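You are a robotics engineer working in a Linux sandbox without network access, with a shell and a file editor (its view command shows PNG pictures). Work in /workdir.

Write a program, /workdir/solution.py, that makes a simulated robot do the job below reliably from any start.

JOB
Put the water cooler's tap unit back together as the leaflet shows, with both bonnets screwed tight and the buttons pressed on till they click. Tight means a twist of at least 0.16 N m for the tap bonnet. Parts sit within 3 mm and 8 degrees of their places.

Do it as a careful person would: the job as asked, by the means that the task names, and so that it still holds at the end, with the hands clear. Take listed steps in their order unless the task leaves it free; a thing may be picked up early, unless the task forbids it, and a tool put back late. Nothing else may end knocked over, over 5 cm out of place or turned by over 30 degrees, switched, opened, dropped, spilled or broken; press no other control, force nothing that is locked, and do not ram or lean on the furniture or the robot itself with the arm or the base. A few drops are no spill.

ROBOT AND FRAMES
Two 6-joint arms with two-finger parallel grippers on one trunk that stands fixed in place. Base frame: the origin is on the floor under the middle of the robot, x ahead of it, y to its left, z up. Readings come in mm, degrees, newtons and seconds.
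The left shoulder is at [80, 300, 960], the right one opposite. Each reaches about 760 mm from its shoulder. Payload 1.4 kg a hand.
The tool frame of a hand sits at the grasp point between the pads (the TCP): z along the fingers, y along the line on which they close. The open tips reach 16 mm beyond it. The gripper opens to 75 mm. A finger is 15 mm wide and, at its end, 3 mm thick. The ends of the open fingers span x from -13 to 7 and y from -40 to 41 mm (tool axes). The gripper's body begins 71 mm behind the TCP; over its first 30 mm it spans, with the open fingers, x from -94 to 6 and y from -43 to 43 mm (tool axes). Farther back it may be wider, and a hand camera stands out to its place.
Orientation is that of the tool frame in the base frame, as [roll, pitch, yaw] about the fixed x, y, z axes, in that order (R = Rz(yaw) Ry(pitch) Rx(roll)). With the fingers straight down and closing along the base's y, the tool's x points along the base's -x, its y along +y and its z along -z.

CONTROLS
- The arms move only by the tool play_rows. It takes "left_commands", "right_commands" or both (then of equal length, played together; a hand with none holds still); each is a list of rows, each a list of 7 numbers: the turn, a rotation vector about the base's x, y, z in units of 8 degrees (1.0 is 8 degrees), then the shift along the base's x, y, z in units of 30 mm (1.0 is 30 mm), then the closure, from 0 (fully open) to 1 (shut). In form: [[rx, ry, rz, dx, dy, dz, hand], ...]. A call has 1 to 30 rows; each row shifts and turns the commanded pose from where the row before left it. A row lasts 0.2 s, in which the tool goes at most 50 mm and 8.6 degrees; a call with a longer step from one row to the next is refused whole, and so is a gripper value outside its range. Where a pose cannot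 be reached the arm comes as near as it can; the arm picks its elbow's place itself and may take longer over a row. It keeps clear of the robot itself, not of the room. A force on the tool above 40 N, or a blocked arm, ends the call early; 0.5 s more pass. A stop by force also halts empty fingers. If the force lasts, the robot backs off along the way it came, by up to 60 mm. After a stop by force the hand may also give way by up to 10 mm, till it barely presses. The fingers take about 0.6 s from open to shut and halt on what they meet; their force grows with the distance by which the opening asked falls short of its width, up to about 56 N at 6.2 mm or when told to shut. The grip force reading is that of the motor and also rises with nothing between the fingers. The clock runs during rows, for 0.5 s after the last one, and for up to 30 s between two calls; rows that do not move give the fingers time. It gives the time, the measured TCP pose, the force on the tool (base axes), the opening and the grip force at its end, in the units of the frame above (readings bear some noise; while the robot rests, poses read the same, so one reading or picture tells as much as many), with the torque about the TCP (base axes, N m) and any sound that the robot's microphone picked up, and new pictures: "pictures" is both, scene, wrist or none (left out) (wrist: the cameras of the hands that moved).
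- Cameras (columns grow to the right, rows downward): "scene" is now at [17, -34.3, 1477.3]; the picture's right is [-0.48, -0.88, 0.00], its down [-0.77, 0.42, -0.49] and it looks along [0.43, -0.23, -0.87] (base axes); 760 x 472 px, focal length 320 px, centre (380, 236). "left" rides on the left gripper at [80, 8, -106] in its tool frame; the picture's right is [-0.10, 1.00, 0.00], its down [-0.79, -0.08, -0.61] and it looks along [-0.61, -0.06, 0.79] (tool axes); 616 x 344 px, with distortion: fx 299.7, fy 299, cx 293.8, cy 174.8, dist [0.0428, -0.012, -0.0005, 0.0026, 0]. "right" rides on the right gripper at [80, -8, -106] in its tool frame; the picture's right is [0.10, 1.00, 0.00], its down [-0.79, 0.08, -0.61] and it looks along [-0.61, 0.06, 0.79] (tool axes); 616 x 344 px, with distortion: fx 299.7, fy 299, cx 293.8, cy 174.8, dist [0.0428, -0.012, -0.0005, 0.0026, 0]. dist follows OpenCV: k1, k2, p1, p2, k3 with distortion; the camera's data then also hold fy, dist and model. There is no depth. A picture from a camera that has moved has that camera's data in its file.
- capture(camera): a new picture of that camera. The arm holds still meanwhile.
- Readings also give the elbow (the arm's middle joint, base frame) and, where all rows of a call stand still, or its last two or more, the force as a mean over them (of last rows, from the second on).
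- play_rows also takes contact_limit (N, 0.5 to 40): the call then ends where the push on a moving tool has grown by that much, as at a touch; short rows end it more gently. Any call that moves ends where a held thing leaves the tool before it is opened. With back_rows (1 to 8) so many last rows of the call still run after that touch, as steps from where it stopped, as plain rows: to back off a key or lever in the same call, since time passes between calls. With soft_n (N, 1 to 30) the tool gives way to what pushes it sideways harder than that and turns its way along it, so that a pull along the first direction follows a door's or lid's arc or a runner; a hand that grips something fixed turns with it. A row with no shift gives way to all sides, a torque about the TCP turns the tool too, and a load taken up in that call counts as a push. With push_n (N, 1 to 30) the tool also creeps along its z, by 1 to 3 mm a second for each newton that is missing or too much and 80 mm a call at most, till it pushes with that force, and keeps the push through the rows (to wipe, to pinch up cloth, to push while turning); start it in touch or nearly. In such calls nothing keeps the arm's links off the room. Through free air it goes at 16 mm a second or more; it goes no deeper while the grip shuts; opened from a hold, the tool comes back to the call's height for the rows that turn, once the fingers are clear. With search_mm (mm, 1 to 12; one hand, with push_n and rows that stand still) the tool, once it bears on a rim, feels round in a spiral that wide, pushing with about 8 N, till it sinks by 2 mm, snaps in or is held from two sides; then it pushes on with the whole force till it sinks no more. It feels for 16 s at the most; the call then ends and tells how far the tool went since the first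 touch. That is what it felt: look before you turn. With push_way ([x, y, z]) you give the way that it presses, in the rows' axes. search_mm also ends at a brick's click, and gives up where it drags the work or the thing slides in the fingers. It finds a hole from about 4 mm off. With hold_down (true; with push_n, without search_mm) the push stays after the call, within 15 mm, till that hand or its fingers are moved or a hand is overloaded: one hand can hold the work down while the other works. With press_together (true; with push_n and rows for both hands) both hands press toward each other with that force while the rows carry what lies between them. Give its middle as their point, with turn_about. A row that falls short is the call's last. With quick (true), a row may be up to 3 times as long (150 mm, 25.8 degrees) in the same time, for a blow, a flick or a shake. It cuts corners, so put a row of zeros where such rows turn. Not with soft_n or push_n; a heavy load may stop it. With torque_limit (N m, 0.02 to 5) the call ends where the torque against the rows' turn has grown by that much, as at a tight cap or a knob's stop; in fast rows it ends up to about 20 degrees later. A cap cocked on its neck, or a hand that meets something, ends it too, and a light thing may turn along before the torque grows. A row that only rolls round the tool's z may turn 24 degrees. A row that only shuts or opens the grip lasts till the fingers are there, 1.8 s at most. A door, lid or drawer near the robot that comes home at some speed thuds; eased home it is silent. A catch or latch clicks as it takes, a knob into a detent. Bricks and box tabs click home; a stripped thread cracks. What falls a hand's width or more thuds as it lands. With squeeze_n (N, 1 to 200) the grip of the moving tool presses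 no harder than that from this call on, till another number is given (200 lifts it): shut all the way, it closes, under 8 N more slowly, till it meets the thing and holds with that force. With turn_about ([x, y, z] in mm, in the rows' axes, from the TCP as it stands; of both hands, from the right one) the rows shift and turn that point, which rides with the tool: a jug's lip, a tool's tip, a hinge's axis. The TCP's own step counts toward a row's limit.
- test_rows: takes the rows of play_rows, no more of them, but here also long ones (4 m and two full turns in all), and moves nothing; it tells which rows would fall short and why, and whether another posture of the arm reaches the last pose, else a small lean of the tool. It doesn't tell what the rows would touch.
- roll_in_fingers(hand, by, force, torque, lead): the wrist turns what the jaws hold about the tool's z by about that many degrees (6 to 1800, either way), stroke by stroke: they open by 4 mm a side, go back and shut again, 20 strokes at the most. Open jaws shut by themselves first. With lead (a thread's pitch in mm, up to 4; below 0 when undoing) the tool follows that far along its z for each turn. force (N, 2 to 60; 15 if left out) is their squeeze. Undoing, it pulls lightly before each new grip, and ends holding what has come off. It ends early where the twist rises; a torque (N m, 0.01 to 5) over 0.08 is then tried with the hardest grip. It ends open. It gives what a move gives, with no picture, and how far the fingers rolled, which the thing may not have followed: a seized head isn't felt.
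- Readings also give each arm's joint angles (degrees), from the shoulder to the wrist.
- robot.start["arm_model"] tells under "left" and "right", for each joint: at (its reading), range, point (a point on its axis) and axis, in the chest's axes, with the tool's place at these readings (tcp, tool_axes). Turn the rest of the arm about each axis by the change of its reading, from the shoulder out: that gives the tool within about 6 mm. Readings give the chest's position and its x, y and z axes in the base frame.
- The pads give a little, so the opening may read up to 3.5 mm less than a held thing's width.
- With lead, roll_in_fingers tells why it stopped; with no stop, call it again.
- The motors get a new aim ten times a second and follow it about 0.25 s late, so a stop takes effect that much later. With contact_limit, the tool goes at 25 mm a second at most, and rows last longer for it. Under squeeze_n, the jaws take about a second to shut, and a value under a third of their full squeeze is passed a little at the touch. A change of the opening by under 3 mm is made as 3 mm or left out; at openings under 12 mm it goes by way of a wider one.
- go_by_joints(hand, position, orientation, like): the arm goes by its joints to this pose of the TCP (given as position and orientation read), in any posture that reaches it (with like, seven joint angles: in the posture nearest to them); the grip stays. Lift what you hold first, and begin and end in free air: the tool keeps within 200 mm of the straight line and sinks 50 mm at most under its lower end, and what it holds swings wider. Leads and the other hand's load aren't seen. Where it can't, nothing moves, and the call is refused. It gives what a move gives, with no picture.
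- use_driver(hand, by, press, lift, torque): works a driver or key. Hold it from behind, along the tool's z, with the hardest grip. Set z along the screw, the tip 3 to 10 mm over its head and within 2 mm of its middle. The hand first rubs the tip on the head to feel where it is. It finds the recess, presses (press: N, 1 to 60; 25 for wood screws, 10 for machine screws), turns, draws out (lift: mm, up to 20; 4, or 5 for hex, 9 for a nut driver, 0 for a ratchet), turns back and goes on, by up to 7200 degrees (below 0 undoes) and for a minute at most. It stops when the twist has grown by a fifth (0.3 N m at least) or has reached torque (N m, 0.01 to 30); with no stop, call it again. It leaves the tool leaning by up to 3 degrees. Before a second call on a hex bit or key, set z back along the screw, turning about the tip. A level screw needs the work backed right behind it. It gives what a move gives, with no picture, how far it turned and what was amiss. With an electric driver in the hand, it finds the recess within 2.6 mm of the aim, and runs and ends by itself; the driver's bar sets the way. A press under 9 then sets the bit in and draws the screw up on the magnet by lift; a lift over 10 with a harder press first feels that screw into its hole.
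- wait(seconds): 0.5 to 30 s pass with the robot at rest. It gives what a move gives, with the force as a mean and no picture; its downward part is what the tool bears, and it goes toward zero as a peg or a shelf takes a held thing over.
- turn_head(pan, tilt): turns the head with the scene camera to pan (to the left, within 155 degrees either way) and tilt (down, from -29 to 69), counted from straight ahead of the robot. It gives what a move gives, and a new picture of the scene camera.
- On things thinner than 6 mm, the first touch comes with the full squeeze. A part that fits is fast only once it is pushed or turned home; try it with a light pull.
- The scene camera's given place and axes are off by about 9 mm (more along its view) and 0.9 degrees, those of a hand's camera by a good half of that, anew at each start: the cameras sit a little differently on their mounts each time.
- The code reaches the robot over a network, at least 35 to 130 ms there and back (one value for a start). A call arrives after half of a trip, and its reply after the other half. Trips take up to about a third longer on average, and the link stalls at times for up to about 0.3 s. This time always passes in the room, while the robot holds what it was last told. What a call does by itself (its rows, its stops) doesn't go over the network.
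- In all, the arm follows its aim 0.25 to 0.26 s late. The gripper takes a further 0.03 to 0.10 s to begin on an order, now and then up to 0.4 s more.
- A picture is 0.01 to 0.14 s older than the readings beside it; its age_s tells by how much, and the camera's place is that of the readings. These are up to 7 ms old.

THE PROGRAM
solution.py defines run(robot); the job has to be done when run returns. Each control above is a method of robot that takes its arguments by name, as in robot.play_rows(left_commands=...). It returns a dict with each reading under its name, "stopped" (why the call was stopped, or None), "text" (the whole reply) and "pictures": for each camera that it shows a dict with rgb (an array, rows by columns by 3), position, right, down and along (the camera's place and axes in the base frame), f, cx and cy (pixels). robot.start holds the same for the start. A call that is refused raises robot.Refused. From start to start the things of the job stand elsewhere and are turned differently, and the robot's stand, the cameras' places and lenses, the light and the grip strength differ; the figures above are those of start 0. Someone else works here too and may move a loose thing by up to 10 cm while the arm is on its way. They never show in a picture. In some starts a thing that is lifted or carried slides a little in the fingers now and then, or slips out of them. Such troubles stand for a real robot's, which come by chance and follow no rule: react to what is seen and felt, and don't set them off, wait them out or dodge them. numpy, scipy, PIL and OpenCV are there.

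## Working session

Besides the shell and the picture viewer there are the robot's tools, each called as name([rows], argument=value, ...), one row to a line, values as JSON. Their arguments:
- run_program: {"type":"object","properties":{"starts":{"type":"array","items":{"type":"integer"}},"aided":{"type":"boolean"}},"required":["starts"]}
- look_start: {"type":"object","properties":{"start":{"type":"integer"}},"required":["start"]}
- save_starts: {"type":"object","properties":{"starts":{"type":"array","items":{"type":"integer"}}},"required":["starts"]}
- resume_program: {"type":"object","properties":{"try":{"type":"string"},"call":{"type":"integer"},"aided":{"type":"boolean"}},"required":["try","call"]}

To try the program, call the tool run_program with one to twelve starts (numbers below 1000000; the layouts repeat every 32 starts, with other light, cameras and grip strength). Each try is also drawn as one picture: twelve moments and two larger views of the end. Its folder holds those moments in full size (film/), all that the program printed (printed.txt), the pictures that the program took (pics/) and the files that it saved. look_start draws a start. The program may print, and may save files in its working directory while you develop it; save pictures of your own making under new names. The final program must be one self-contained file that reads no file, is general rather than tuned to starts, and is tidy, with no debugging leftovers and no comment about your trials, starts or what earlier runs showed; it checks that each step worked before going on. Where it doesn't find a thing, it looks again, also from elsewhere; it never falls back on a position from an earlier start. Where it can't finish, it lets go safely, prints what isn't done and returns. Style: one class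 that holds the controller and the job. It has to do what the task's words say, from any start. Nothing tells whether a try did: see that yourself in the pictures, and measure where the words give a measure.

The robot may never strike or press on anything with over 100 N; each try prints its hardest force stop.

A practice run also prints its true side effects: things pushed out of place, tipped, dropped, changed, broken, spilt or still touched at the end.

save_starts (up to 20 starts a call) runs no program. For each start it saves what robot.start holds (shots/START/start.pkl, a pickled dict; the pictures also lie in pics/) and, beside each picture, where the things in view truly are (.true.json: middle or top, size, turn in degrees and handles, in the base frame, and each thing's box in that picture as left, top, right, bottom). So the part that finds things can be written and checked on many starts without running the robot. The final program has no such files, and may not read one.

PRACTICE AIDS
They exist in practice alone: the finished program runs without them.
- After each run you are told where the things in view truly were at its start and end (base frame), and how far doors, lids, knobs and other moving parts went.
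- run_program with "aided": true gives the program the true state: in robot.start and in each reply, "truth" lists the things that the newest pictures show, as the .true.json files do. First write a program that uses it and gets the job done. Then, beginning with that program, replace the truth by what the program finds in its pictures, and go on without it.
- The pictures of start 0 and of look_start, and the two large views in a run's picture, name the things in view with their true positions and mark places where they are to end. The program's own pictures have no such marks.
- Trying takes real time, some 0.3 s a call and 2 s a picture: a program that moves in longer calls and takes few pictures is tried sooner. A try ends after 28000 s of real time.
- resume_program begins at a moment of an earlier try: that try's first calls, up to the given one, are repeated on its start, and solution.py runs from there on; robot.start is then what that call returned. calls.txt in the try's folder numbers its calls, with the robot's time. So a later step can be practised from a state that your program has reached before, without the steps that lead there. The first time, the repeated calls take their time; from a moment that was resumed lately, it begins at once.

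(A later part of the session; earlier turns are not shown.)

```bash
cd /workdir; grep -n TROUBLE runs/048_start429/dev.txt | head -40; cat dev/lg.sh; wc -l src/*.py
```

```text
266:  TROUBLE #485 the seal fell off its seat
284: TROUBLE #578 the seal is not to be seen
305: TROUBLE #682 the seal is not to be seen
325: TROUBLE #781 the seal is not to be seen
344: TROUBLE #877 the seal is not to be seen
365: TROUBLE #980 the seal is not to be seen
383: TROUBLE #1070 the seal is not to be seen
404: TROUBLE #1170 the seal is not to be seen
424: TROUBLE #1266 the seal is not to be seen
444: TROUBLE #1364 the seal is not to be seen
464: TROUBLE #1461 the seal is not to be seen
486: TROUBLE #1563 the seal is not to be seen
505: TROUBLE #1656 the seal is not to be seen
526: TROUBLE #1760 the seal is not to be seen
544: TROUBLE #1854 the seal is not to be seen
563: TROUBLE #1947 the seal is not to be seen
583: TROUBLE #2046 the seal is not to be seen
601: TROUBLE #2140 the seal is not to be seen
619: TROUBLE #2232 the seal is not to be seen
637: TROUBLE #2323 the seal is not to be seen
#!/bin/bash
# lg.sh RUN FROM TO : log lines between call numbers
awk -v a=$2 -v b=$3 '{ if (match($0,/#[0-9]+/)) n=substr($0,RSTART+1,RLENGTH-1)+0; if (n>=a && n<=b) print }' /workdir/runs/$1/dev.txt | sed -E 's/ +/ /g; s/\[ /[/g; s/ \]/]/g; s/ T\[[^]]*\]//; s/ op [0-9.]+//; s/(pan|float|grille|seal|plunger|spring|bonnet|button)@/@/' | cut -c1-${4:-150}
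   347 src/a_geom.py
   248 src/b_models.py
    74 src/b_models_dev.py
   289 src/c_see.py
   284 src/d_move.py
   165 src/e_find.py
   228 src/e_plan.py
   722 src/f_job.py
  2357 total
```

```bash
cd /workdir; cat src/f_job.py
```

```text
    # ------------------------------------------------------------ looking

    def observe(self, hand, target, prefer, ranges=(220, 290, 370), room=30, keep_clear=(), below=0.18):
        """Brings a hand's camera to see the target clear of the fingers, along a line that prefer rates high."""
        if hand.opening < 70:
            self.set_opening(hand, 75)
        obstacles, screens = (np.array([*self.obstacles(hand, without), *keep_clear])
                              for without in ((), [self.other(hand).held]))
        points, camera, options = self.hand_points(hand.opening), self.local(hand.camera), []
        ray = camera[:3, :3] @ unit(np.array([0, -below, 1]))
        for distance, lean, swing in product(ranges, range(-24, 61, 12), range(-60, 61, 15)):
            axes = tool_axes(azimuth(target - hand.shoulder) + swing * DEG, lean * DEG)
            frame = pose(axes, target - carry(axes, camera[:3, 3] + distance * ray))
            joints = backward(self.base(hand), frame)
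            if self.spare(hand, joints, frame) > 4:
                ease = 1 - 0.05 * joints[4] ** 2 - 0.05 * joints[5] ** 2 - max(55 - joints[2] / DEG, 0) / 100
                options.append((prefer(carry(axes, ray)) * ease / distance ** 0.7, frame, joints))
        failures = 0
        for _, frame, joints in sorted(options, key=lambda option: -option[0]):
            sight = np.linspace((frame @ camera)[:3, 3], target, 60)[:-8]
            if distances(screens, sight).min() > 4 and self.clearance(hand, joints, points, obstacles, 70) > room:
                failures += 1
                if self.travel(hand, frame, ROOMS[:2]) or failures == 3:
                    break
        return failures and np.abs(self.miss(hand, frame, PAD)[3:]).max() < 30

    @staticmethod
    def slanting(ray):
        """Rates lines of sight by how well they show both a seat's top and its side."""
        return 1 - abs(ray[2] + 0.6)

    def recheck(self, views, thing, others=()):
        """Fits a thing where it should be and, if that fits badly, where it may have slid to.

        Returns whether the pictures show it, or None where it is out of their sight.
        """
        need, before = self.least_support(thing), (self.state, self.doubt.copy())
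        support = self.fit(views, [thing, *others], need)
        if not 0 <= support < need + 0.25:
            return True if support > 0 else None
        after, (self.state, self.doubt) = (self.state, self.doubt), before
        if thing is self.unit:
            self.loosen(thing, (0, 0, 3), (5, 5, 0))
            if views[0].camera.parent.arm:
                drift = views[0].camera.parent.states[6:12]
                self.doubt[drift, drift] += (2 * DRIFT) ** 2
        elif thing.parent.arm:
            self.loosen(thing, (2, 8, 2), (4, 0.4, 4), PAD)
        elif thing.parent is self.unit:
            self.loosen(thing, (6, 6, 2), (2, 2, 4))
        else:
            tilt = 2.5 * (thing.model.radius > 50)
            self.loosen(thing, (tilt, tilt, 10), (8, 8, tilt), carry(self.local(thing), thing.model.middle))
        better = max(support, need) + 0.12
        if self.fit(views, [thing, *others], better, 2) >= better and (thing is self.unit or self.is_plausible(thing)):
            return True
        self.state, self.doubt = after
        return bool(support >= need)

    def is_plausible(self, part):
        """Whether a part can be where it is believed: between the pads, near its seat, or above the table."""
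        if part.parent is self.mat:
            return self.bottom(part) > -2.5
        if part.parent is self.unit:
            return np.hypot(*self.state[part.states[3:5]]) < 4 + part.model.radius / 4.5
        gripped = carry(self.local(part) @ part.parent.move.grasp.hold, PAD)
        return np.linalg.norm(gripped - PAD) < 4 + part.model.radius / 5

    @staticmethod
    def least_support(thing):
        return 0.35 if thing.name in ('pan', 'spring') else 0.5

    def sight(self, hand):
        """Takes a picture and places the camera by the unit and mat."""
        view = self.look(hand.camera)
        if hand.opening > 4 and not hand.held:
            self.fit([view], hand.fingers)
        self.recheck([view], self.unit, [self.mat])
        return view

    def study(self, part, hands, guide=None):
        """Fits a part to fresh pictures of these hands' cameras. Returns whether they show it."""
        views = [self.sight(hand) for hand in hands]
        if guide:
            self.fit(views, [guide], self.least_support(guide))
        seen = self.recheck(views, part)
        if part.parent is self.mat and part.kind in ALIKE_AT_BOTH_ENDS:
            self.check_way_round(views, part)
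        return seen

    def check_way_round(self, views, part):
        """Weighs a loose part's pose against the one with its ends swapped, and takes that if it gains the lead."""
        kept, middle, supports = (self.state.copy(), self.doubt.copy(), part.frame), part.model.middle, []
        for frame in [self.where(part) @ shift(*middle) @ turn(Y * angle) @ shift(*-middle) for angle in (0, np.pi)]:
            self.lay(part, frame, 3, 1.5)
            supports.append(self.fit(views, [part], np.inf, 2))
        lead = part.lead + (supports[0] - supports[1]) * (max(supports) > 0.65)
        part.lead = min(lead if lead > -0.08 else -lead, 0.3)
        self.insist(lead > -0.08, f'the {part.name} lies the other way round')
        self.state, self.doubt, part.frame = kept

    def look_from_head(self):
        for hand in self.hands:
            self.park(hand)
        return self.open_view('scene', self.take_reply(self.robot.turn_head(pan=0, tilt=58))['pictures']['scene'])

    def look_down(self, target, ranges, floor=0):
        """Charted pictures, one or none, of a place from above."""
        for hand in sorted(self.hands, key=lambda hand: -hand.side * target[1]):
            self.park(self.other(hand))
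            if not hand.held and self.observe(hand, target, lambda ray: ray[2] ** 2, ranges):
                return [self.chart(self.sight(hand), floor)]
        return []

    def calibrate(self, hand):
        """Learns an arm's errors from pictures of the unit."""
        good = 0
        for x, y, slope in ((-60, 40, 0.6), (0, 0, 0.85), (-40, 90, 0.5), (-100, 0, 0.8), (-60, -40, 0.7)):
            target = carry(self.where(self.unit), [x, y * hand.side, 70])
            if self.observe(hand, target, lambda ray: 1 - abs(ray[2] + slope), (310, 380), 35 if good else 60):
                view = self.look(hand.camera)
                self.fit([view], hand.fingers)
                good += self.fit([view], [self.unit, self.mat], 0.76, 12) >= 0.76
                if good == 2:
                    return
        self.insist(good, f'the {hand.name} camera did not find the unit')

    def survey(self):
        """Finds the unit, the arms' errors and the parts."""
        for _ in range(3):
            overview = self.look_from_head()
            if self.find_mat(overview):
                break
        self.loosen(self.mat, 0, (6, 6, 0))
        views = []
        for hand in self.hands:
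            self.park(self.other(hand))
            self.calibrate(hand)
        for side, (x, y) in product((-1, 1), SURVEY_SPOTS):
            views += self.look_down(carry(self.where(self.mat), [x, y * side, 10]), (310, 380))
        views.append(self.overview())
        for part in self.parts:
            found = self.locate(views, part, RESTS[part.kind][:1])
            if found and found[0][0] > 1.5 and part.kind != 'bonnet':
                self.lay(part, found[0][1], 3, 1.5)
            else:
                self.inspect(views, part, found, RESTS[part.kind][:1])
        for part in self.parts:
            if not part.known:
                self.hunt(part, views)
        self.surveyed = True

    def inspect(self, views, part, found, rests):
        """Looks closely at likely places of a part, and adds the pictures to the views."""
        for _, frame in found:
            if part.known:
                return
            close = self.look_down(carry(frame, part.model.middle), (210, 260, 320), views[0].floor)
            views += close
            if close:
                self.confirm(close[0], part, frame, rests)

    def overview(self):
        view = self.look_from_head()
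        self.recheck([view], self.unit, [self.mat])
        return self.chart(view)

    def hunt(self, part, views=()):
        """Looks for a part from more and more places, beginning where it was last seen."""
        mat, last, views = self.where(self.mat), self.where(part)[:3, 3], [*views] or [self.overview()]
        spots = [carry(mat, [x, y * side, 10]) for x, y in SURVEY_SPOTS + SPARE_SPOTS for side in (1, -1)]
        spots = sorted([last * [1, 1, 0] + (TABLE + 10) * Z, *spots], key=lambda spot: np.linalg.norm(spot - last))
        for first in range(0, len(spots), 3):
            for spot in spots[first:first + 3]:
                views += self.look_down(spot, (310, 380))
            self.inspect(views, part, self.locate(views, part, RESTS[part.kind]), RESTS[part.kind])
            if part.known:
                return

    def search_seat(self, part, side):
        """Looks with both hands for a part that has come to rest on its seat, or askew over it."""
        home, need = self.where(self.unit) @ seat(part.kind, side), self.least_support(part) + 0.2
        doubt = ((5, 6, 5), (8, 8, 3)) if part.model.radius > 50 else ((5, 5, 0), (1.5, 1.5, 4))
        for hand in self.hands:
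            self.observe(hand, carry(home, part.model.middle), self.slanting)
        views = [self.sight(hand) for hand in self.hands]
        for rise in (0, 5, 10):
            self.put(part, self.unit, shift(z=rise) @ home, *doubt)
            fits = self.fit(views, [part], need, 6) >= need
            part.known = False
            fits = fits and (part.kind != 'spring' or any(self.shows_coils(view, part) for view in views))
            if fits and self.is_plausible(part) and self.misplacement(part, side)[1] > -3.5:
                part.known = True
                return

    def shows_coils(self, view, part):
        """Whether a picture is striped along a spring's axis, which a bare stem is not."""
        heights = np.linspace(4, 16, 25)
        spots = carry(self.where(part), heights[:, None] * Z)
        pixels, fronts = self.pixels(view, spots), spots + 6.5 * unit(self.where(view.camera)[:3, 3] - spots)
        if self.covered(view, fronts).any() or not in_picture(self.lens(view), pixels, 4).all():
            return False
        shades = sample(np.log(view.rgb.astype(np.float32).mean(2) + 10), pixels[None])[0]
        return np.std(shades - np.polyval(np.polyfit(heights, shades, 2), heights)) > 0.05

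    def seek(self, part, side):
        """Looks for a lost part on the table and on the unit, first where it was last seen."""
        off = np.abs(self.middle(part) - self.where(self.unit)[:3, 3])
        over_unit = self.bottom(part) > 11 and (off[:2] < (75, 120)).all()
        if not over_unit:
            self.hunt(part)
        if not part.known:
            self.search_seat(part, side)
        if not part.known and over_unit:
            self.hunt(part)
        if not part.known and ('pan', 0) in self.placed:
            self.search_tray(part)

    def search_tray(self, part):
        """Looks for a part that has fallen into the pan or onto the grille."""
        floor, views = 40 if ('grille', 0) in self.placed else 14.2, []
        for y in (-50, 50):
            views += self.look_down(carry(self.where(self.unit), [0, y, floor + 14]), (240, 310), floor)
        rests = [shift(z=floor) @ rest for rest in RESTS[part.kind]]
        if views:
            self.inspect(views, part, self.locate(views, part, rests), rests)

    # ------------------------------------------------------------ taking and laying down

    def approach(self, hand, part, hold, opening):
        """Brings the open fingers round a part, looking at it on the way."""
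        def goal(distance):
            return self.backed_off(self.where(part) @ hold, distance)

        self.park(self.other(hand))
        self.set_opening(hand, opening)
        planned = goal(0)
        self.setbacks.append(planned)
        self.insist(self.travel(hand, goal(75)) or self.travel(hand, goal(50)), f'found no way to the {part.name}')
        for distance in (30, 8, 0):
            if part.parent is self.mat:
                self.loosen(part, 0, (0.5, 0.5, 0))
            if self.study(part, [hand]) is False and part.parent is self.mat:
                part.known, doubted, part.doubted = distance < 30, part.doubted, True
                if not part.known:
                    part.misses.append(carry(self.local(part), part.model.middle))
                self.insist(doubted, f'the {part.name} has moved')
            self.insist(part.known and np.linalg.norm((goal(0) - planned)[:3, 3]) < 10, f'the {part.name} has moved')
            free = not distance or self.glide(hand, goal(distance), contact_limit=15)
            self.insist(free, f'the way to the {part.name} is blocked')
            self.settle(hand, goal(distance), PAD, np.repeat((2, 1.5) if distance else (1.5, 0.8), 3), 5)
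            off = np.abs(self.miss(hand, goal(distance), PAD)[3:]).max()
            self.insist(off < 3 + distance / 5, f'the hand did not reach the {part.name}')

    def shut(self, hand, part, grasp):
        self.set_opening(hand, 0, squeeze_n=SQUEEZE[part.kind])
        if not self.grips(hand, grasp.width) or SQUEEZE[part.kind] < 200:
            self.set_opening(hand, 0)
        if not self.grips(hand, grasp.width):
            self.set_opening(hand, max(hand.opening + 3, grasp.width) + 2 * GAP)
            part.misses.append(carry(self.local(part), part.model.middle))
            part.known = len(part.misses) < 2 or self.is_placed(part)
            self.insist(False, f'the fingers missed the {part.name}')

    def take(self, move):
        hand, part, grasp = move.hand, move.part, move.grasp
        self.approach(hand, part, move.spin @ grasp.hold, grasp.width + 2 * self.gap())
        self.shut(hand, part, grasp)
        self.setbacks.pop()
        part.misses.clear()
        lift = SEATS[part.kind][1] + 8 if part.parent is self.unit else 20
        if part.parent is self.mat and self.bottom(part) < 12:
            part.home = self.local(part)
        part.doubted = False
        off = inverse(self.where(hand)) @ self.where(part) @ move.spin @ grasp.hold
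        centred = pose(turn(Y * rotation_vector(off)[1]), carry(off, PAD) * [1, 0, 1]) @ shift(*-PAD)
        self.put(part, hand, self.where(hand) @ centred @ inverse(grasp.hold), (0.7, 1.5, 0.7), (0.6, 0.25, 0.6), PAD)
        hand.held, hand.move = part, move
        self.carry_on(move, self.glide(hand, shift(z=lift) @ self.where(hand)))
        self.glide(hand, self.backed_off(self.where(hand), 30))
        self.carry_on(move, True)
        self.study(part, [hand])
< truncated lines 284-429 >
...ims the leading point back and inward of its place, with the other end raised and swung back (degrees)."""
        toe = carry(move.target, move.toe)
        swing = turn(move.end * np.array([-roll, 0, yaw]) * DEG)
        move.aside = shift(*toe + [back, -move.end * inward, 0]) @ swing @ shift(*-toe)

    def slot_in(self, move):
        """Sinks a long part by one corner, slides that to the end wall and then lets the other end down.

        Once the wall is felt, the aim stays just behind it, since a harder push makes the corner climb.
        """
        (back, _, floor), hand, foot, inward = ENTRIES[move.part.kind], move.hand, self.foot(move), -2.5
        self.lower(move, floor, 1)
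        for roll in (3, 2, -0.3):
            self.aim(move, back, inward, roll, 0.5)
            goal = self.goal(move, max(self.height(move) - 3, floor - 1))
            self.nudge(hand, goal, foot, self.allowance(move, 1), learn=False)
            self.settle(hand, goal, foot, (0.5, 2, 0.6, 1.2, 1.6, 1.6), 1, learn=False)
            inward += max(move.end * self.miss(hand, goal, foot)[4] - 1, 0)

    def tuck(self, move):
        """Draws a tilted tray part forward till its low edge is at the rim, so that it settles in squarely."""
        hand, allowed = move.hand, (0.6, 2, 0.3, 0.5, 1.2, 1.2) if move.end else (2, 2, 8, 0.5, 0.5, 1)
        if move.end:
            self.watch(move)
        for pull in (1, 2):
            self.aim(move, -pull * TUCKS[move.part.kind], -0.4, -0.2, 0)
            goal, foot = self.goal(move, max(self.height(move) - 1, ENTRIES[move.part.kind][2] + 0.5)), self.foot(move)
            goal = shift(y=-abs(move.end) * self.miss(hand, goal, foot)[4]) @ goal
            push = self.bend(hand, self.true_joints(hand), 1.5 * abs(move.end), foot)
            self.settle(hand, goal, foot, allowed, 2, learn=False, lead=push)
            blocked = self.miss(hand, goal, foot)[3] < -2.2
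            self.watch(move)
            if blocked or self.low_edge(move)[:, 0].max() < 0.7:
                break

    def low_edge(self, move):
        """For each end of a held part, how far its lowest front point is behind and above its place."""
        corners = move.part.model.corners[move.part.model.corners[:, 2] < 3]
        home = self.destination(move) @ inverse(move.aside @ move.target) @ seat(move.part.kind, move.side)
        placed = carry(inverse(home) @ self.where(move.part), corners)
        left = placed[:, 1] > placed[:, 1].mean()
        return np.array([placed[left].min(0), placed[~left].min(0)])[:, ::2] - corners.min(0)[::2]

    def is_home(self, move):
        """Whether a held part has clicked, or has sunk into its seat at both ends."""
        if move.part.kind == 'button':
            return 'snap' in self.sounds
        behind, above = self.low_edge(move).T
        highest, farthest = HOME[move.part.kind]
        return above.max() < highest and -max(farthest, 4) < behind.min() and behind.max() < farthest

    def mate(self, move):
        """Brings a held part home, trying again where it stays on a rim."""
        hand, part, depth = move.hand, move.part, SEATS[move.part.kind][1]
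        if part.model.radius > 50:
            self.choose_corner(move)
        self.aim(move, *ENTRIES.get(part.kind, (0, 0))[:2], 3, 0.5)
        self.park(self.other(hand))
        self.carry_on(move, any(self.travel(hand, self.goal(move, depth + rise)) for rise in (22, 14, 7)))
        self.study(part, [hand])
        self.carry_on(move, self.glide(hand, self.goal(move, depth + 6)))
        self.post_observer(move)
        self.setbacks.append(self.goal(move, 0))
        start, entry = self.local(self.unit), move.aside
        for _ in range(4):
            move.aside, self.sounds = entry, ''
            self.align(move, depth + 3)
            if part.kind == 'bonnet':
                self.lower(move, 22, 1)
                self.align(move, 20)
            if move.end:
                self.slot_in(move)
            elif self.insert(move):
                for force in PRESSES.get(part.kind, ()):
                    if 'snap' not in self.sounds:
                        self.press(hand, force, self.foot(move))
            self.let_up(hand)
            self.loosen(self.unit, (0, 0, 0.2), (0.3, 0.3, 0))
            self.doubt[hand.states[6:12], hand.states[6:12]] += BACKLASH ** 2
            if move.side and move.guide:
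                self.loosen(move.guide, (0, 0, 0.1), (0.3, 0.3, 0))
            self.carry_on(move, True)
            self.tuck(move) if part.kind in TUCKS else self.watch(move)
            if self.is_home(move):
                return
            raised = shift(z=depth + 5 - self.height(move)) @ self.where(hand)
            self.carry_on(move, self.glide(hand, raised, learn=False))
            self.insist(self.unit_shift(start) < 10, f'the {part.name} drags the unit')
        self.insist(False, f'the {part.name} did not go home')

    def misplacement(self, part, side):
        """How far a part is from its seat: sideways and upward in mm, and its tilt in degrees."""
        off = inverse(self.where(self.unit) @ seat(part.kind, side)) @ self.where(part)
        middle = carry(off, part.model.middle) - part.model.middle
        return np.array([np.hypot(*middle[:2]), middle[2], np.arccos(min(off[2, 2], 1)) / DEG])

    def sits(self, part, side):
        return (self.misplacement(part, side) < SITS[part.kind]).all()

    def leave_seated(self, move):
        """Lets go of a part on its seat and checks that it sits, in doubt also from elsewhere."""
        part = move.part

        def expected():
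            turns = (2, 1.5, 0.5) if part.model.radius > 50 else (3, 3, 0)
            return self.unit, self.where(self.unit) @ seat(part.kind, move.side), turns, (0.8, 0.8, 1.5)

        self.release(move, *expected())
        seen = self.watch(move)
        for hand in self.hands:
            if not (seen and self.sits(part, move.side)) and self.observe(hand, self.middle(part), self.slanting):
                self.put(part, *expected())
                seen = self.study(part, self.hands)
        part.known = seen
        self.insist(seen, f'the {part.name} fell off its seat')
        self.insist(self.sits(part, move.side), f'the {part.name} sits askew')
        if part.kind == 'pan':
            self.put(part, self.unit, expected()[1] @ shift(-PAN_PLAY), (0, 0, 0.15), (0.3, 0.5, 0.05))

    # ------------------------------------------------------------ screwing

    def twist(self, hand, part, angle, step, limit):
        """Turns the gripped bonnet clockwise, pressing it down. Gives the angle reached and whether it jammed."""
        axis, start = shift(*self.where(part)[:3, 3]), self.where(hand)
        path = [backward(self.base(hand), axis @ turn(-Z * turned) @ inverse(axis) @ start)
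                for turned in np.linspace(0, angle, int(np.ceil(angle / DEG / step - 0.01)) + 1)]
        self.insist(not np.isnan(path).any(), 'the turn is out of reach')
        force = next((force for force in (6, 3) if self.press(hand, force, PAD)), 0)
        bends = np.array([self.bend(hand, joints, force, PAD) for joints in path[1:]])
        done = self.follow(hand, path[1:], learn=False, lead=bends, torque_limit=limit)
        self.let_up(hand)
        return -rotation_vector(self.where(hand) @ inverse(start))[2], not done

    def start_thread(self, move):
        """Gives the bonnet its first turn as far as there is room, then lets go."""
        hand, part = move.hand, move.part
        self.park(self.other(hand))
        axis, obstacles, angle = shift(*self.where(part)[:3, 3]), self.obstacles(hand), 0
        while angle < 60 * DEG:
            turned = axis @ turn(-Z * (angle + 10 * DEG)) @ inverse(axis) @ self.where(hand)
            if not self.rate_pose(hand, turned, STROKE_OPENING, obstacles):
                break
            angle += 10 * DEG
        if angle:
            self.twist(hand, part, angle, 2, 0.2)
        started = self.where(self.unit) @ shift(z=7) @ seat('bonnet', move.side)
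        self.release(move, self.unit, started, (1, 1, 0), (0.4, 0.4, 2))

    def screw(self, part, side):
        """Turns a bonnet down stroke by stroke, till a fresh grip can't turn it any farther."""
        hand, grasp, first, last = self.plan_strokes(part)

        def tool(spin):
            return shift(*self.where(part)[:3, 3]) @ turn(Z * spin) @ grasp.hold

        self.approach(hand, part, inverse(self.where(part)) @ tool(first), STROKE_OPENING)
        jammed, total = False, 0
        while total < 5.5 * 2 * np.pi:
            self.shut(hand, part, grasp)
            yaw = azimuth(self.local(self.unit)[:3, 0])
            if jammed:
                turned, tight = self.twist(hand, part, 12 * DEG, 0.6, 0.28)
            else:
                turned, tight = self.twist(hand, part, first - last, 3, 0.18)
            total += max(turned, 20 * DEG)
            self.set_opening(hand, STROKE_OPENING)
            tap = carry(self.local(self.unit), self.local(part)[:3, 3])
            self.loosen(self.unit, (0, 0, 1.5 if jammed or tight else 0.3), (0.4, 0.4, 0), tap)
            self.loosen(part, 0, (0, 0, 0.5))
            if jammed or tight:
                self.study(part, [hand])
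            dragged = yaw - azimuth(self.local(self.unit)[:3, 0]) > 2 * DEG
            if (jammed and tight or dragged) and self.misplacement(part, side)[1] < 1.5:
                self.withdraw(hand)
                return
            jammed = tight and not jammed
            now = azimuth((self.where(hand) @ inverse(grasp.hold))[:3, 0])
            spins = np.linspace(now, first, int(abs(first - now) / DEG / 6) + 2)[1:]
            back = [backward(self.base(hand), tool(spin)) for spin in spins]
            self.insist(not np.isnan(back).any() and self.follow(hand, back), 'the way round the bonnet is blocked')
            self.study(part, [hand])
            self.settle(hand, tool(first), PAD, (1.5, 1.5, 5, 0.8, 0.8, 1.5), 3)
        self.insist(False, 'the bonnet does not get tight')

    # ------------------------------------------------------------ the job

    def get_clear(self, hand):
        """Draws a hand that is close to something back along the line that gains the most room."""
        points, obstacles, here = self.hand_points(hand.opening, hand.held), self.obstacles(hand), self.where(hand)
        now, options = self.clearance(hand, self.true_joints(hand), points, obstacles), []
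        goals = [self.backed_off(here, 45), shift(z=30) @ here, shift(*-40 * here[:3, 2]) @ here, shift(-40) @ here]
        for merit, goal in zip((3, 6 if hand.held else 0, 0, -3), goals):
            path = self.line(hand, goal)
            if not np.isnan(path).any():
                room = [self.clearance(hand, joints, points, obstacles, 20) for joints in path]
                options.append((merit + np.mean(room) + 5 * min(min(room) - now, 0), goal))
        merit, goal = max(options, key=lambda option: option[0], default=(now, here))
        if now < 15 and merit > now + 1:
            self.glide(hand, goal, learn=False)

    def recover(self):
        """After trouble: gets both hands clear, and lays down what is still held if there is a place for it."""
        for hand in self.hands:
            part = hand.held
            if part and not self.grips(hand, hand.move.grasp.width):
                if self.pinches(hand):
                    self.let_go(hand)
                self.put(part, self.mat, self.where(part), 0, 0)
                part.known, hand.held = False, None
            self.get_clear(hand)
        for hand in self.hands:
            if hand.held:
                self.park(self.other(hand))
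                stop = self.plan_stop(hand)
                if stop:
                    self.lay_down(stop)

    def let_go(self, hand):
        """Last resort for a held part: straight down till it rests on something."""
        part, hand.held = hand.held, None
        self.glide(hand, shift(z=-self.bottom(part)) @ self.where(hand), learn=False, contact_limit=6)
        self.release(hand.move, self.mat, self.where(part), 0, 0)

    def is_placed(self, part):
        return any(part is placed for placed in self.placed.values())

    def fetch(self, name, side):
        """Takes a part for a step. Gives the carry that it is on; None if it was only dragged free, or already sits."""
        parts = [part for part in self.parts if part.name == name and not self.is_placed(part)]
        for part in parts:
            if not part.known:
                self.seek(part, side)
            if part.known and part.parent is self.unit and part.kind not in PRESSES and self.sits(part, side):
                self.placed[name, side] = part
                return None
        parts = [part for part in parts if part.known]
        parts = [part for part in parts if part.parent is self.unit] or parts
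        self.insist(parts, f'the {name} is not to be seen')
        for hand in self.hands:
            self.park(hand)
        move = self.plan(parts, side)
        if move.pull is not None:
            self.drag(move)
            return None
        self.take(move)
        return move

    def advance(self, name, side):
        """Makes one carry of a step. Returns whether the step is then done."""
        self.recover()
        if not self.surveyed:
            self.survey()
        if (name, side) not in self.placed:
            move = next((hand.move for hand in self.hands if hand.held), None) or self.fetch(name, side)
            if move and move.side is None:
                self.lay_down(move)
            if not move or move.side is None:
                return False
            move.guide = self.placed.get((GUIDES.get(move.part.kind), side))
            self.mate(move)
            self.start_thread(move) if name == 'bonnet' else self.leave_seated(move)
            self.placed[name, side] = move.part
        if name == 'bonnet':
            self.screw(self.placed[name, side], side)
        return True

    def attempt(self, action, *arguments):
        """Gives what the action gives, or None where it runs into trouble."""
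        try:
            return action(*arguments)
        except (RuntimeError, self.robot.Refused) as trouble:
            print(f'Trouble: {trouble}')
            return None

    def install(self, name, side):
        self.setbacks.clear()
        return any(self.attempt(self.advance, name, side) for _ in range(20))

    def run(self):
        for number, (name, side) in enumerate(STEPS):
            if not self.install(name, side):
                print('Not done:', ', '.join(name for name, _ in STEPS[number:]))
                break
        else:
            print('The tap unit is assembled.')
        self.attempt(self.recover)
        for hand in self.hands:
            if hand.held:
                self.attempt(self.let_go, hand)
            self.attempt(self.park, hand)


def run(robot):
    TapUnitJob(robot).run()
```

```bash
cd /workdir; sed -n 283,430p src/f_job.py
```

```text
        self.study(part, [hand])

    def drag(self, move):
        """Hooks a fingertip over a part's rear edge and draws it over the table."""
        hand, part = move.hand, move.part
        self.approach(hand, part, move.hold, DRAG_OPENING)
        part.drags += 1
        self.press(hand, 3, move.tip)
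        path = self.line(hand, shift(*move.pull) @ move.sink @ self.where(part) @ move.hold, stride=2.5)
        self.insist(not np.isnan(path).any(), 'the drag is out of reach')
        self.follow(hand, path, learn=False, lead=np.array([self.bend(hand, joints, 1.5, move.tip) for joints in path]))
        self.let_up(hand)
        self.lay(part, shift(*move.pull) @ self.where(part), 0, 0)
        self.glide(hand, shift(*-0.1 * move.pull + 45 * Z) @ self.where(hand), learn=False)
        part.known = False

    def carry_on(self, move, arrived):
        """Checks a stage of a carry, and allows for a little sliding in the fingers."""
        self.insist(arrived, f'the way with the {move.part.name} is blocked')
        self.loosen(move.part, (0.2, 1, 0.2), (0.4, 0.05, 0.4), PAD)

    def destination(self, move):
        """Where the part is to go. A seat follows the part that it rests on or slides over."""
        if move.side is None:
            return self.where(self.mat) @ move.target
        frame = np.eye(4)
        if move.guide:
            guide = self.local(move.guide)
            top = carry(guide, Z * move.guide.model.corners[:, 2].max())
            frame = shift(top[0], top[1] - move.side * TAP_SPACING) @ turn(Z * azimuth(guide[:3, 0]) * (not move.side))
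        return self.where(self.unit) @ frame @ move.aside @ move.target

    def goal(self, move, height):
        return shift(z=height) @ self.destination(move) @ inverse(self.local(move.part))

    def foot(self, move):
        """The point of a held part that leads the way, in the tool's frame."""
        return carry(self.local(move.part), move.toe)

    def height(self, move):
        return carry(self.where(move.part) - self.destination(move), move.toe)[2]

    def release(self, move, parent, frame, turns, shifts):
        """Opens the fingers round a part that is then expected at frame, and draws back."""
        hand = move.hand
        self.put(move.part, parent, frame, turns, shifts)
        hand.held = None
        self.set_opening(hand, max(hand.opening, move.grasp.width) + 2 * GAP - 2)
        self.withdraw(hand)

    def withdraw(self, hand):
        if not self.glide(hand, self.backed_off(self.where(hand), 50)):
            self.get_clear(hand)

    def lay_down(self, move):
        hand, part = move.hand, move.part
        self.park(self.other(hand))
        self.carry_on(move, self.travel(hand, self.goal(move, 40)))
        self.study(part, [hand])
        self.carry_on(move, self.glide(hand, self.goal(move, 10)))
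        self.study(part, [hand])
        self.settle(hand, self.goal(move, 4), PAD, (1.5, 1.5, 3, 3, 3, 1), 4)
        self.lower(move, -0.5, 3)
        level = self.destination(move)
        self.release(move, self.mat, shift(*(self.where(part) - level)[:2, 3]) @ level, (0, 0, 3), (2, 2, 0.2))
        self.study(part, [hand])

    # ------------------------------------------------------------ seating

    def watch(self, move):
        """Looks at the part and its seat with both hands' cameras. The grille hides too much of the pan."""
        if move.end and move.hand.held:
            self.loosen(move.part, (0.3, 2, 0.3), (3, 0.3, 3), PAD)
        return self.study(move.part, self.hands, None if move.part.kind == 'grille' else move.guide)

    def post_observer(self, move):
        hand = move.hand
        target = self.destination(move)[:3, 3] + [0, -35 * hand.side * abs(move.end), min(SEATS[move.part.kind][1], 30)]
        across, steep = unit(carry(self.where(hand), PAD) - self.where(hand.camera)[:3, 3]), not move.side
        keep_clear = [bounds(self.goal(move, 0), piece.corners) for piece in PALM.pieces + STALK.pieces]
        self.observe(self.other(hand), target, lambda ray: (1 - (ray @ across) ** 2) * np.hypot(*ray[:2]) ** 0.5
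                     * (min(-ray[2], 0.7) if steep else 1), keep_clear=keep_clear, below=0.32 if move.end else 0.18)

    def align(self, move, height):
        """Holds the part over its seat, till fresh pictures no longer change the aim."""
        allowed = (0.7, 1.5, 0.4, 0.8, 0.8, 1.2) if move.end else (1.5, 1.5, 8, 0.35, 0.35, 1.2)
        places = []
        for _ in range(5):
            before = self.miss(move.hand, self.goal(move, height), self.foot(move))
            self.watch(move)
            places.append(self.local(self.unit))
            self.insist(self.unit_shift(places[0]) < 5, f'the hand with the {move.part.name} pushes the unit')
            change = self.miss(move.hand, self.goal(move, height), self.foot(move)) - before
            self.settle(move.hand, self.goal(move, height), self.foot(move), allowed)
            if np.hypot(*change[3:5]) < (1.2 if move.end else 0.7) and np.hypot(*before[3:5]) < 2:
                break

    def unit_shift(self, start):
        """How far either end of the unit has slid from an earlier pose on the mat."""
        return np.linalg.norm(carry(self.local(self.unit) - start, [-80 * Y, 80 * Y]), axis=1).max()

    @staticmethod
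    def allowance(move, play):
        return (1, 2, 0.5, play, play, 1.2) if move.part.model.radius > 50 else (2, 2, 8, play, play, 1.2)

    def lower(self, move, height, play=0.5):
        """Sinks the part in short steps, which keeps the push light, till it is at height or sinks no more."""
        stalls = 0
        while stalls < 2 and self.height(move) > height + 0.6:
            before = self.height(move)
            goal = self.goal(move, max(before - 4.5, height - 1 - stalls))
            self.nudge(move.hand, goal, self.foot(move), self.allowance(move, play), learn=False)
            stalls = stalls + 1 if self.height(move) > before - 0.7 else 0

    def feel(self, move):
        """Slides a part that stays on a rim round its aim with a light push. Returns whether it sank in."""
        hand, foot, rim = move.hand, self.foot(move), self.height(move)
        across = self.where(hand)[:3, 1] * [1, 1, 0]
        for along, aside in FEELS:
            goal = shift(*along * np.cross(across, Z) + aside * across) @ self.goal(move, self.height(move))
            push = self.bend(hand, self.true_joints(hand), 4 if move.part.kind == 'bonnet' else 2.5, foot)
            self.nudge(hand, goal, foot, self.allowance(move, 0.5), learn=False, lead=push)
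            if self.height(move) < rim - 2.3:
                move.aside = shift(*-self.miss(hand, self.goal(move, 0), foot)[3:5] / 2) @ move.aside
                return True
        self.let_up(hand)
        return False

    def insert(self, move):
        """Lowers a part till it has entered its seat, feeling for the way in wherever it catches."""
        for _ in range(3):
            self.lower(move, 0)
            if self.height(move) < ENTERED[move.part.kind] or not self.feel(move):
                break
        return self.height(move) < ENTERED[move.part.kind]

    @staticmethod
    def choose_corner(move):
        """Lets a long part lead with its front corner at the hand's end."""
        along = carry(move.target @ move.grasp.hold, PAD)[1]
        move.end = np.sign(along) if abs(along) > 10 else move.hand.side
        sole = move.part.model.corners[move.part.model.corners[:, 2] < 1].max(0)
        move.toe = sole * [-1, move.end, 0] * np.sign(move.target[1, 1])

    @staticmethod
    def aim(move, back, inward, roll, yaw):
        """Aims the leading point back and inward of its place, with the other end raised and swung back (degrees)."""
        toe = carry(move.target, move.toe)
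```

```bash
cd /workdir; sed -n 235,300p runs/048_start429/dev.txt | cut -c1-220
```

```text
  nudge #424 [ 0.1 -0.4  0.9 -0.6 -0.5 -4.5] h 6.9 F[-1.9 -1.9  1.8] T[-0.05  0.01  0.03] op 15.4
  press 6 h 2.1 F[1.3 2.1 3.8] T[ 0.05 -0.05  0.03] op 15.4 
  press 10 h -1.8 F[2.4 1.8 5.4] T[ 0.07 -0.09  0.02] op 15.4 
  #429 L un83 se56 se80 R un83 se64 se50  seal@right [ -2.  -53.  169.6] ax[ 0.  -0.3] y39.2 d[ 0.5 -1.   0.5] t22
  NOTHOME seal behind [-1.9 -1.9] above [3.6 3.6] 
  #432 L un80 se32 se38 R un80 se52 se52 UNSEEN seal@right [ -1.2 -52.3 188.6] ax[-0.8 -1.1] y39.2 d[-0.9 -1.5 -0.5] t26
  settle 6 [-0.9  0.5  0.7 -0.  -0.5 -0.5] 
  nudge #439 [-0.2  0.2  0.7  0.1  0.6  0.4] h 10.6 F[-0.3  0.   0.8] T[ 0.04  0.02 -0.02] op 15.4
  nudge #440 [-0.4 -0.1  0.9 -0.3 -0.1 -2.3] h 8.5 F[-1.8 -1.5  1.1] T[0.03 0.02 0.  ] op 15.4
  nudge #441 [-0.4  0.   1.  -0.6  0.2 -4.3] h 8.2 F[-1.5 -1.7  2.1] T[-0.01  0.02  0.01] op 15.4
  nudge #442 [-0.6 -0.2  1.3 -0.5  0.  -4.5] h 8.3 F[-2.3 -1.3  2.4] T[-0.03  0.02  0.  ] op 15.4
  press 6 h -1.6 F[-0.3  0.7  3.8] T[ 0.03 -0.03 -0.01] op 15.6 
  press 10 h -6.0 F[1.  1.8 8.6] T[ 0.09 -0.14  0.  ] op 15.4 
  #447 L un88 se17 se50 R un85 se33 se50 UNSEEN seal@right [ -7.6 -57.7 164.2] ax[1.8 0.7] y39.0 d[-4.7 -4.5 -8.9] t65
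  NOTHOME seal behind [-7.4 -7.4] above [-2. -2.] 
  #450 L un83 se04 se25 R un79 se37 se64 UNSEEN seal@right [ -7.9 -58.1 184.1] ax[1.6 0.5] y39.1 d[-4.2 -4.  -9. ] t65
  settle 7 [-0.8 -0.3  1.   0.5 -0.  -1.6] 
  #459 L un82 se20 se20 R un80 se44 se59 UNSEEN seal@right [ -0.7 -51.6 183.7] ax[ 0.3 -0.9] y39.1 d[-4.2 -4.7 -9.4] t67
  settle 6 [-1.  -0.1  1.3  0.3  0.4  0.8] 
  nudge #466 [-0.7 -0.5  1.3  0.6  0.6  1.3] h 8.5 F[-0.3 -0.3  0.8] T[ 0.01  0.02 -0.03] op 15.4
  nudge #467 [-0.3 -0.9  1.5  0.3  0.9  1.7] h 2.3 F[-1.  -0.2  0.4] T[ 0.03 -0.02  0.01] op 15.4
  nudge #468 [-0.8 -0.7  1.9 -1.7 -0.9 -3. ] h 2.0 F[ 0.4 -0.9  0.9] T[-0.03  0.    0.01] op 15.4
  nudge #469 [-1.2 -0.9  2.  -1.2 -1.6 -3.8] h 1.8 F[-0.4 -0.3  2.3] T[-0.03  0.01 -0.04] op 15.4
  press 6 h -2.8 F[ 1.  -0.7  5.5] T[ 0.04 -0.08  0.02] op 15.4 
  press 10 h -5.2 F[-0.1  0.3  9.3] T[ 0.   -0.13 -0.02] op 15.4 
  #474 L un84 se33 R un84 se48 UNSEEN seal@right [ -0. -52. 166.] ax[ 0.7 -1.1] y38.0 d[ -5.4  -4.2 -11.1] t79
  HOME seal behind [0.1 0.1] above [-0.1 -0.2] 
 > leave_seated #474
  #478 L un87 se28 se26 R un85 se36 se74 UNSEEN seal@unit [  0.  -52.1 166. ] ax[0. 0.] y0.0 d[-1.6 -2.1 -8.1] t112
  #481 L un88 se36 se25 R un83 se33 se77 UNSEEN seal@unit [  0.  -52.1 166. ] ax[0. 0.] y0.0 d[-1.6 -2.1 -8.1] t112
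  #485 L un92 se39 se57 R un89 se36 se43 UNSEEN seal@unit [ -0.  -52.1 166. ] ax[0. 0.] y-0.0 d[-1.6 -2.1 -8.1] t112
  TROUBLE #485 the seal fell off its seat
 > search_seat #485
 > hunt #489
  locate 4 seal [(0.7, [195.0, -354.0, 751.0]), (0.5, [490.0, -404.0, 751.0])]
  confirm False ['0.72', '0.72', '0.69', '0.59', '0.57', '0.56'] seal@mat [-195.5 -386.2    9.1] ax[-20.7 -53.4] y-119.9 d[-201.5 -345.2 -175.9] t112
  confirm False ['0.66', '0.66', '0.53', '0.51', '0.50', '0.48'] seal@mat [ 105.4 -444.4    9.1] ax[-53.1  21.5] y150.1 d[  93.2 -389.7 -175.9] t112
  locate 9 seal []
  locate 12 seal []
  locate 15 seal []
  locate 18 seal []
  locate 21 seal []
  locate 24 seal []
  locate 27 seal []
  locate 30 seal []
 > search_tray #568
  locate 2 seal [(0.6, [385.0, 42.0, 791.0]), (0.5, [372.0, 107.0, 789.0])]
  confirm False ['0.43', '0.42', '0.41', '0.40', '0.40', '0.38'] seal@mat [-13.3  20.6  49.1] ax[ 28.7 -49.6] y-59.9 d[  -7.3  -40.9 -127.9] t0
  confirm False ['0.70', '0.55', '0.48', '0.44', '0.44', '0.42'] seal@mat [-24.4  88.6  48.5] ax[ -2.5 -55.9] y-91.2 d[ -24.5   26.8 -126.2] t0
 TROUBLE #578 the seal is not to be seen
 > search_seat #578
 > hunt #582
  locate 4 seal [(0.6, [195.0, -354.0, 751.0]), (0.6, [199.0, 421.0, 749.0])]
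  confirm False ['0.62', '0.59', '0.59', '0.52', '0.47', '0.45'] seal@mat [-212.2 -385.1    9.1] ax[ 48.8 -30.1] y-29.9 d[-205.4 -339.6 -175.9] t112
  confirm False ['0.63', '0.63', '0.63', '0.61', '0.54', '0.54'] seal@mat [-179.7  388.     9.1] ax[-57.3   1.1] y-179.9 d[-189.7  337.4 -167.9] t0
  locate 9 seal [(0.6, [172.0, 419.0, 749.0]), (0.5, [492.0, -405.0, 751.0])]
  confirm False ['0.80', '0.80', '0.80', '0.74', '0.71', '0.69'] seal@mat [-202.9  388.1    9.1] ax[-57.3   1.7] y-179.9 d[-212.9  337.8 -167.9] t0
  confirm False ['0.62', '0.62', '0.59', '0.58', '0.55', '0.54'] seal@mat [  87.7 -439.     9.1] ax[ 54.4 -18. ] y-29.9 d[  95.3 -391.7 -175.9] t112
  locate 14 seal [(0.5, [487.0, 121.0, 749.0])]
  confirm False ['0.56', '0.56', '0.50', '0.47', '0.47', '0.39'] seal@mat [93.4 79.2  9.1] ax[-0.1 57.3] y90.1 d[  93.8   38.8 -167.9] t0
  locate 18 seal []
  locate 21 seal []
  locate 24 seal []
  locate 27 seal []
  locate 30 seal []
  locate 33 seal []
```

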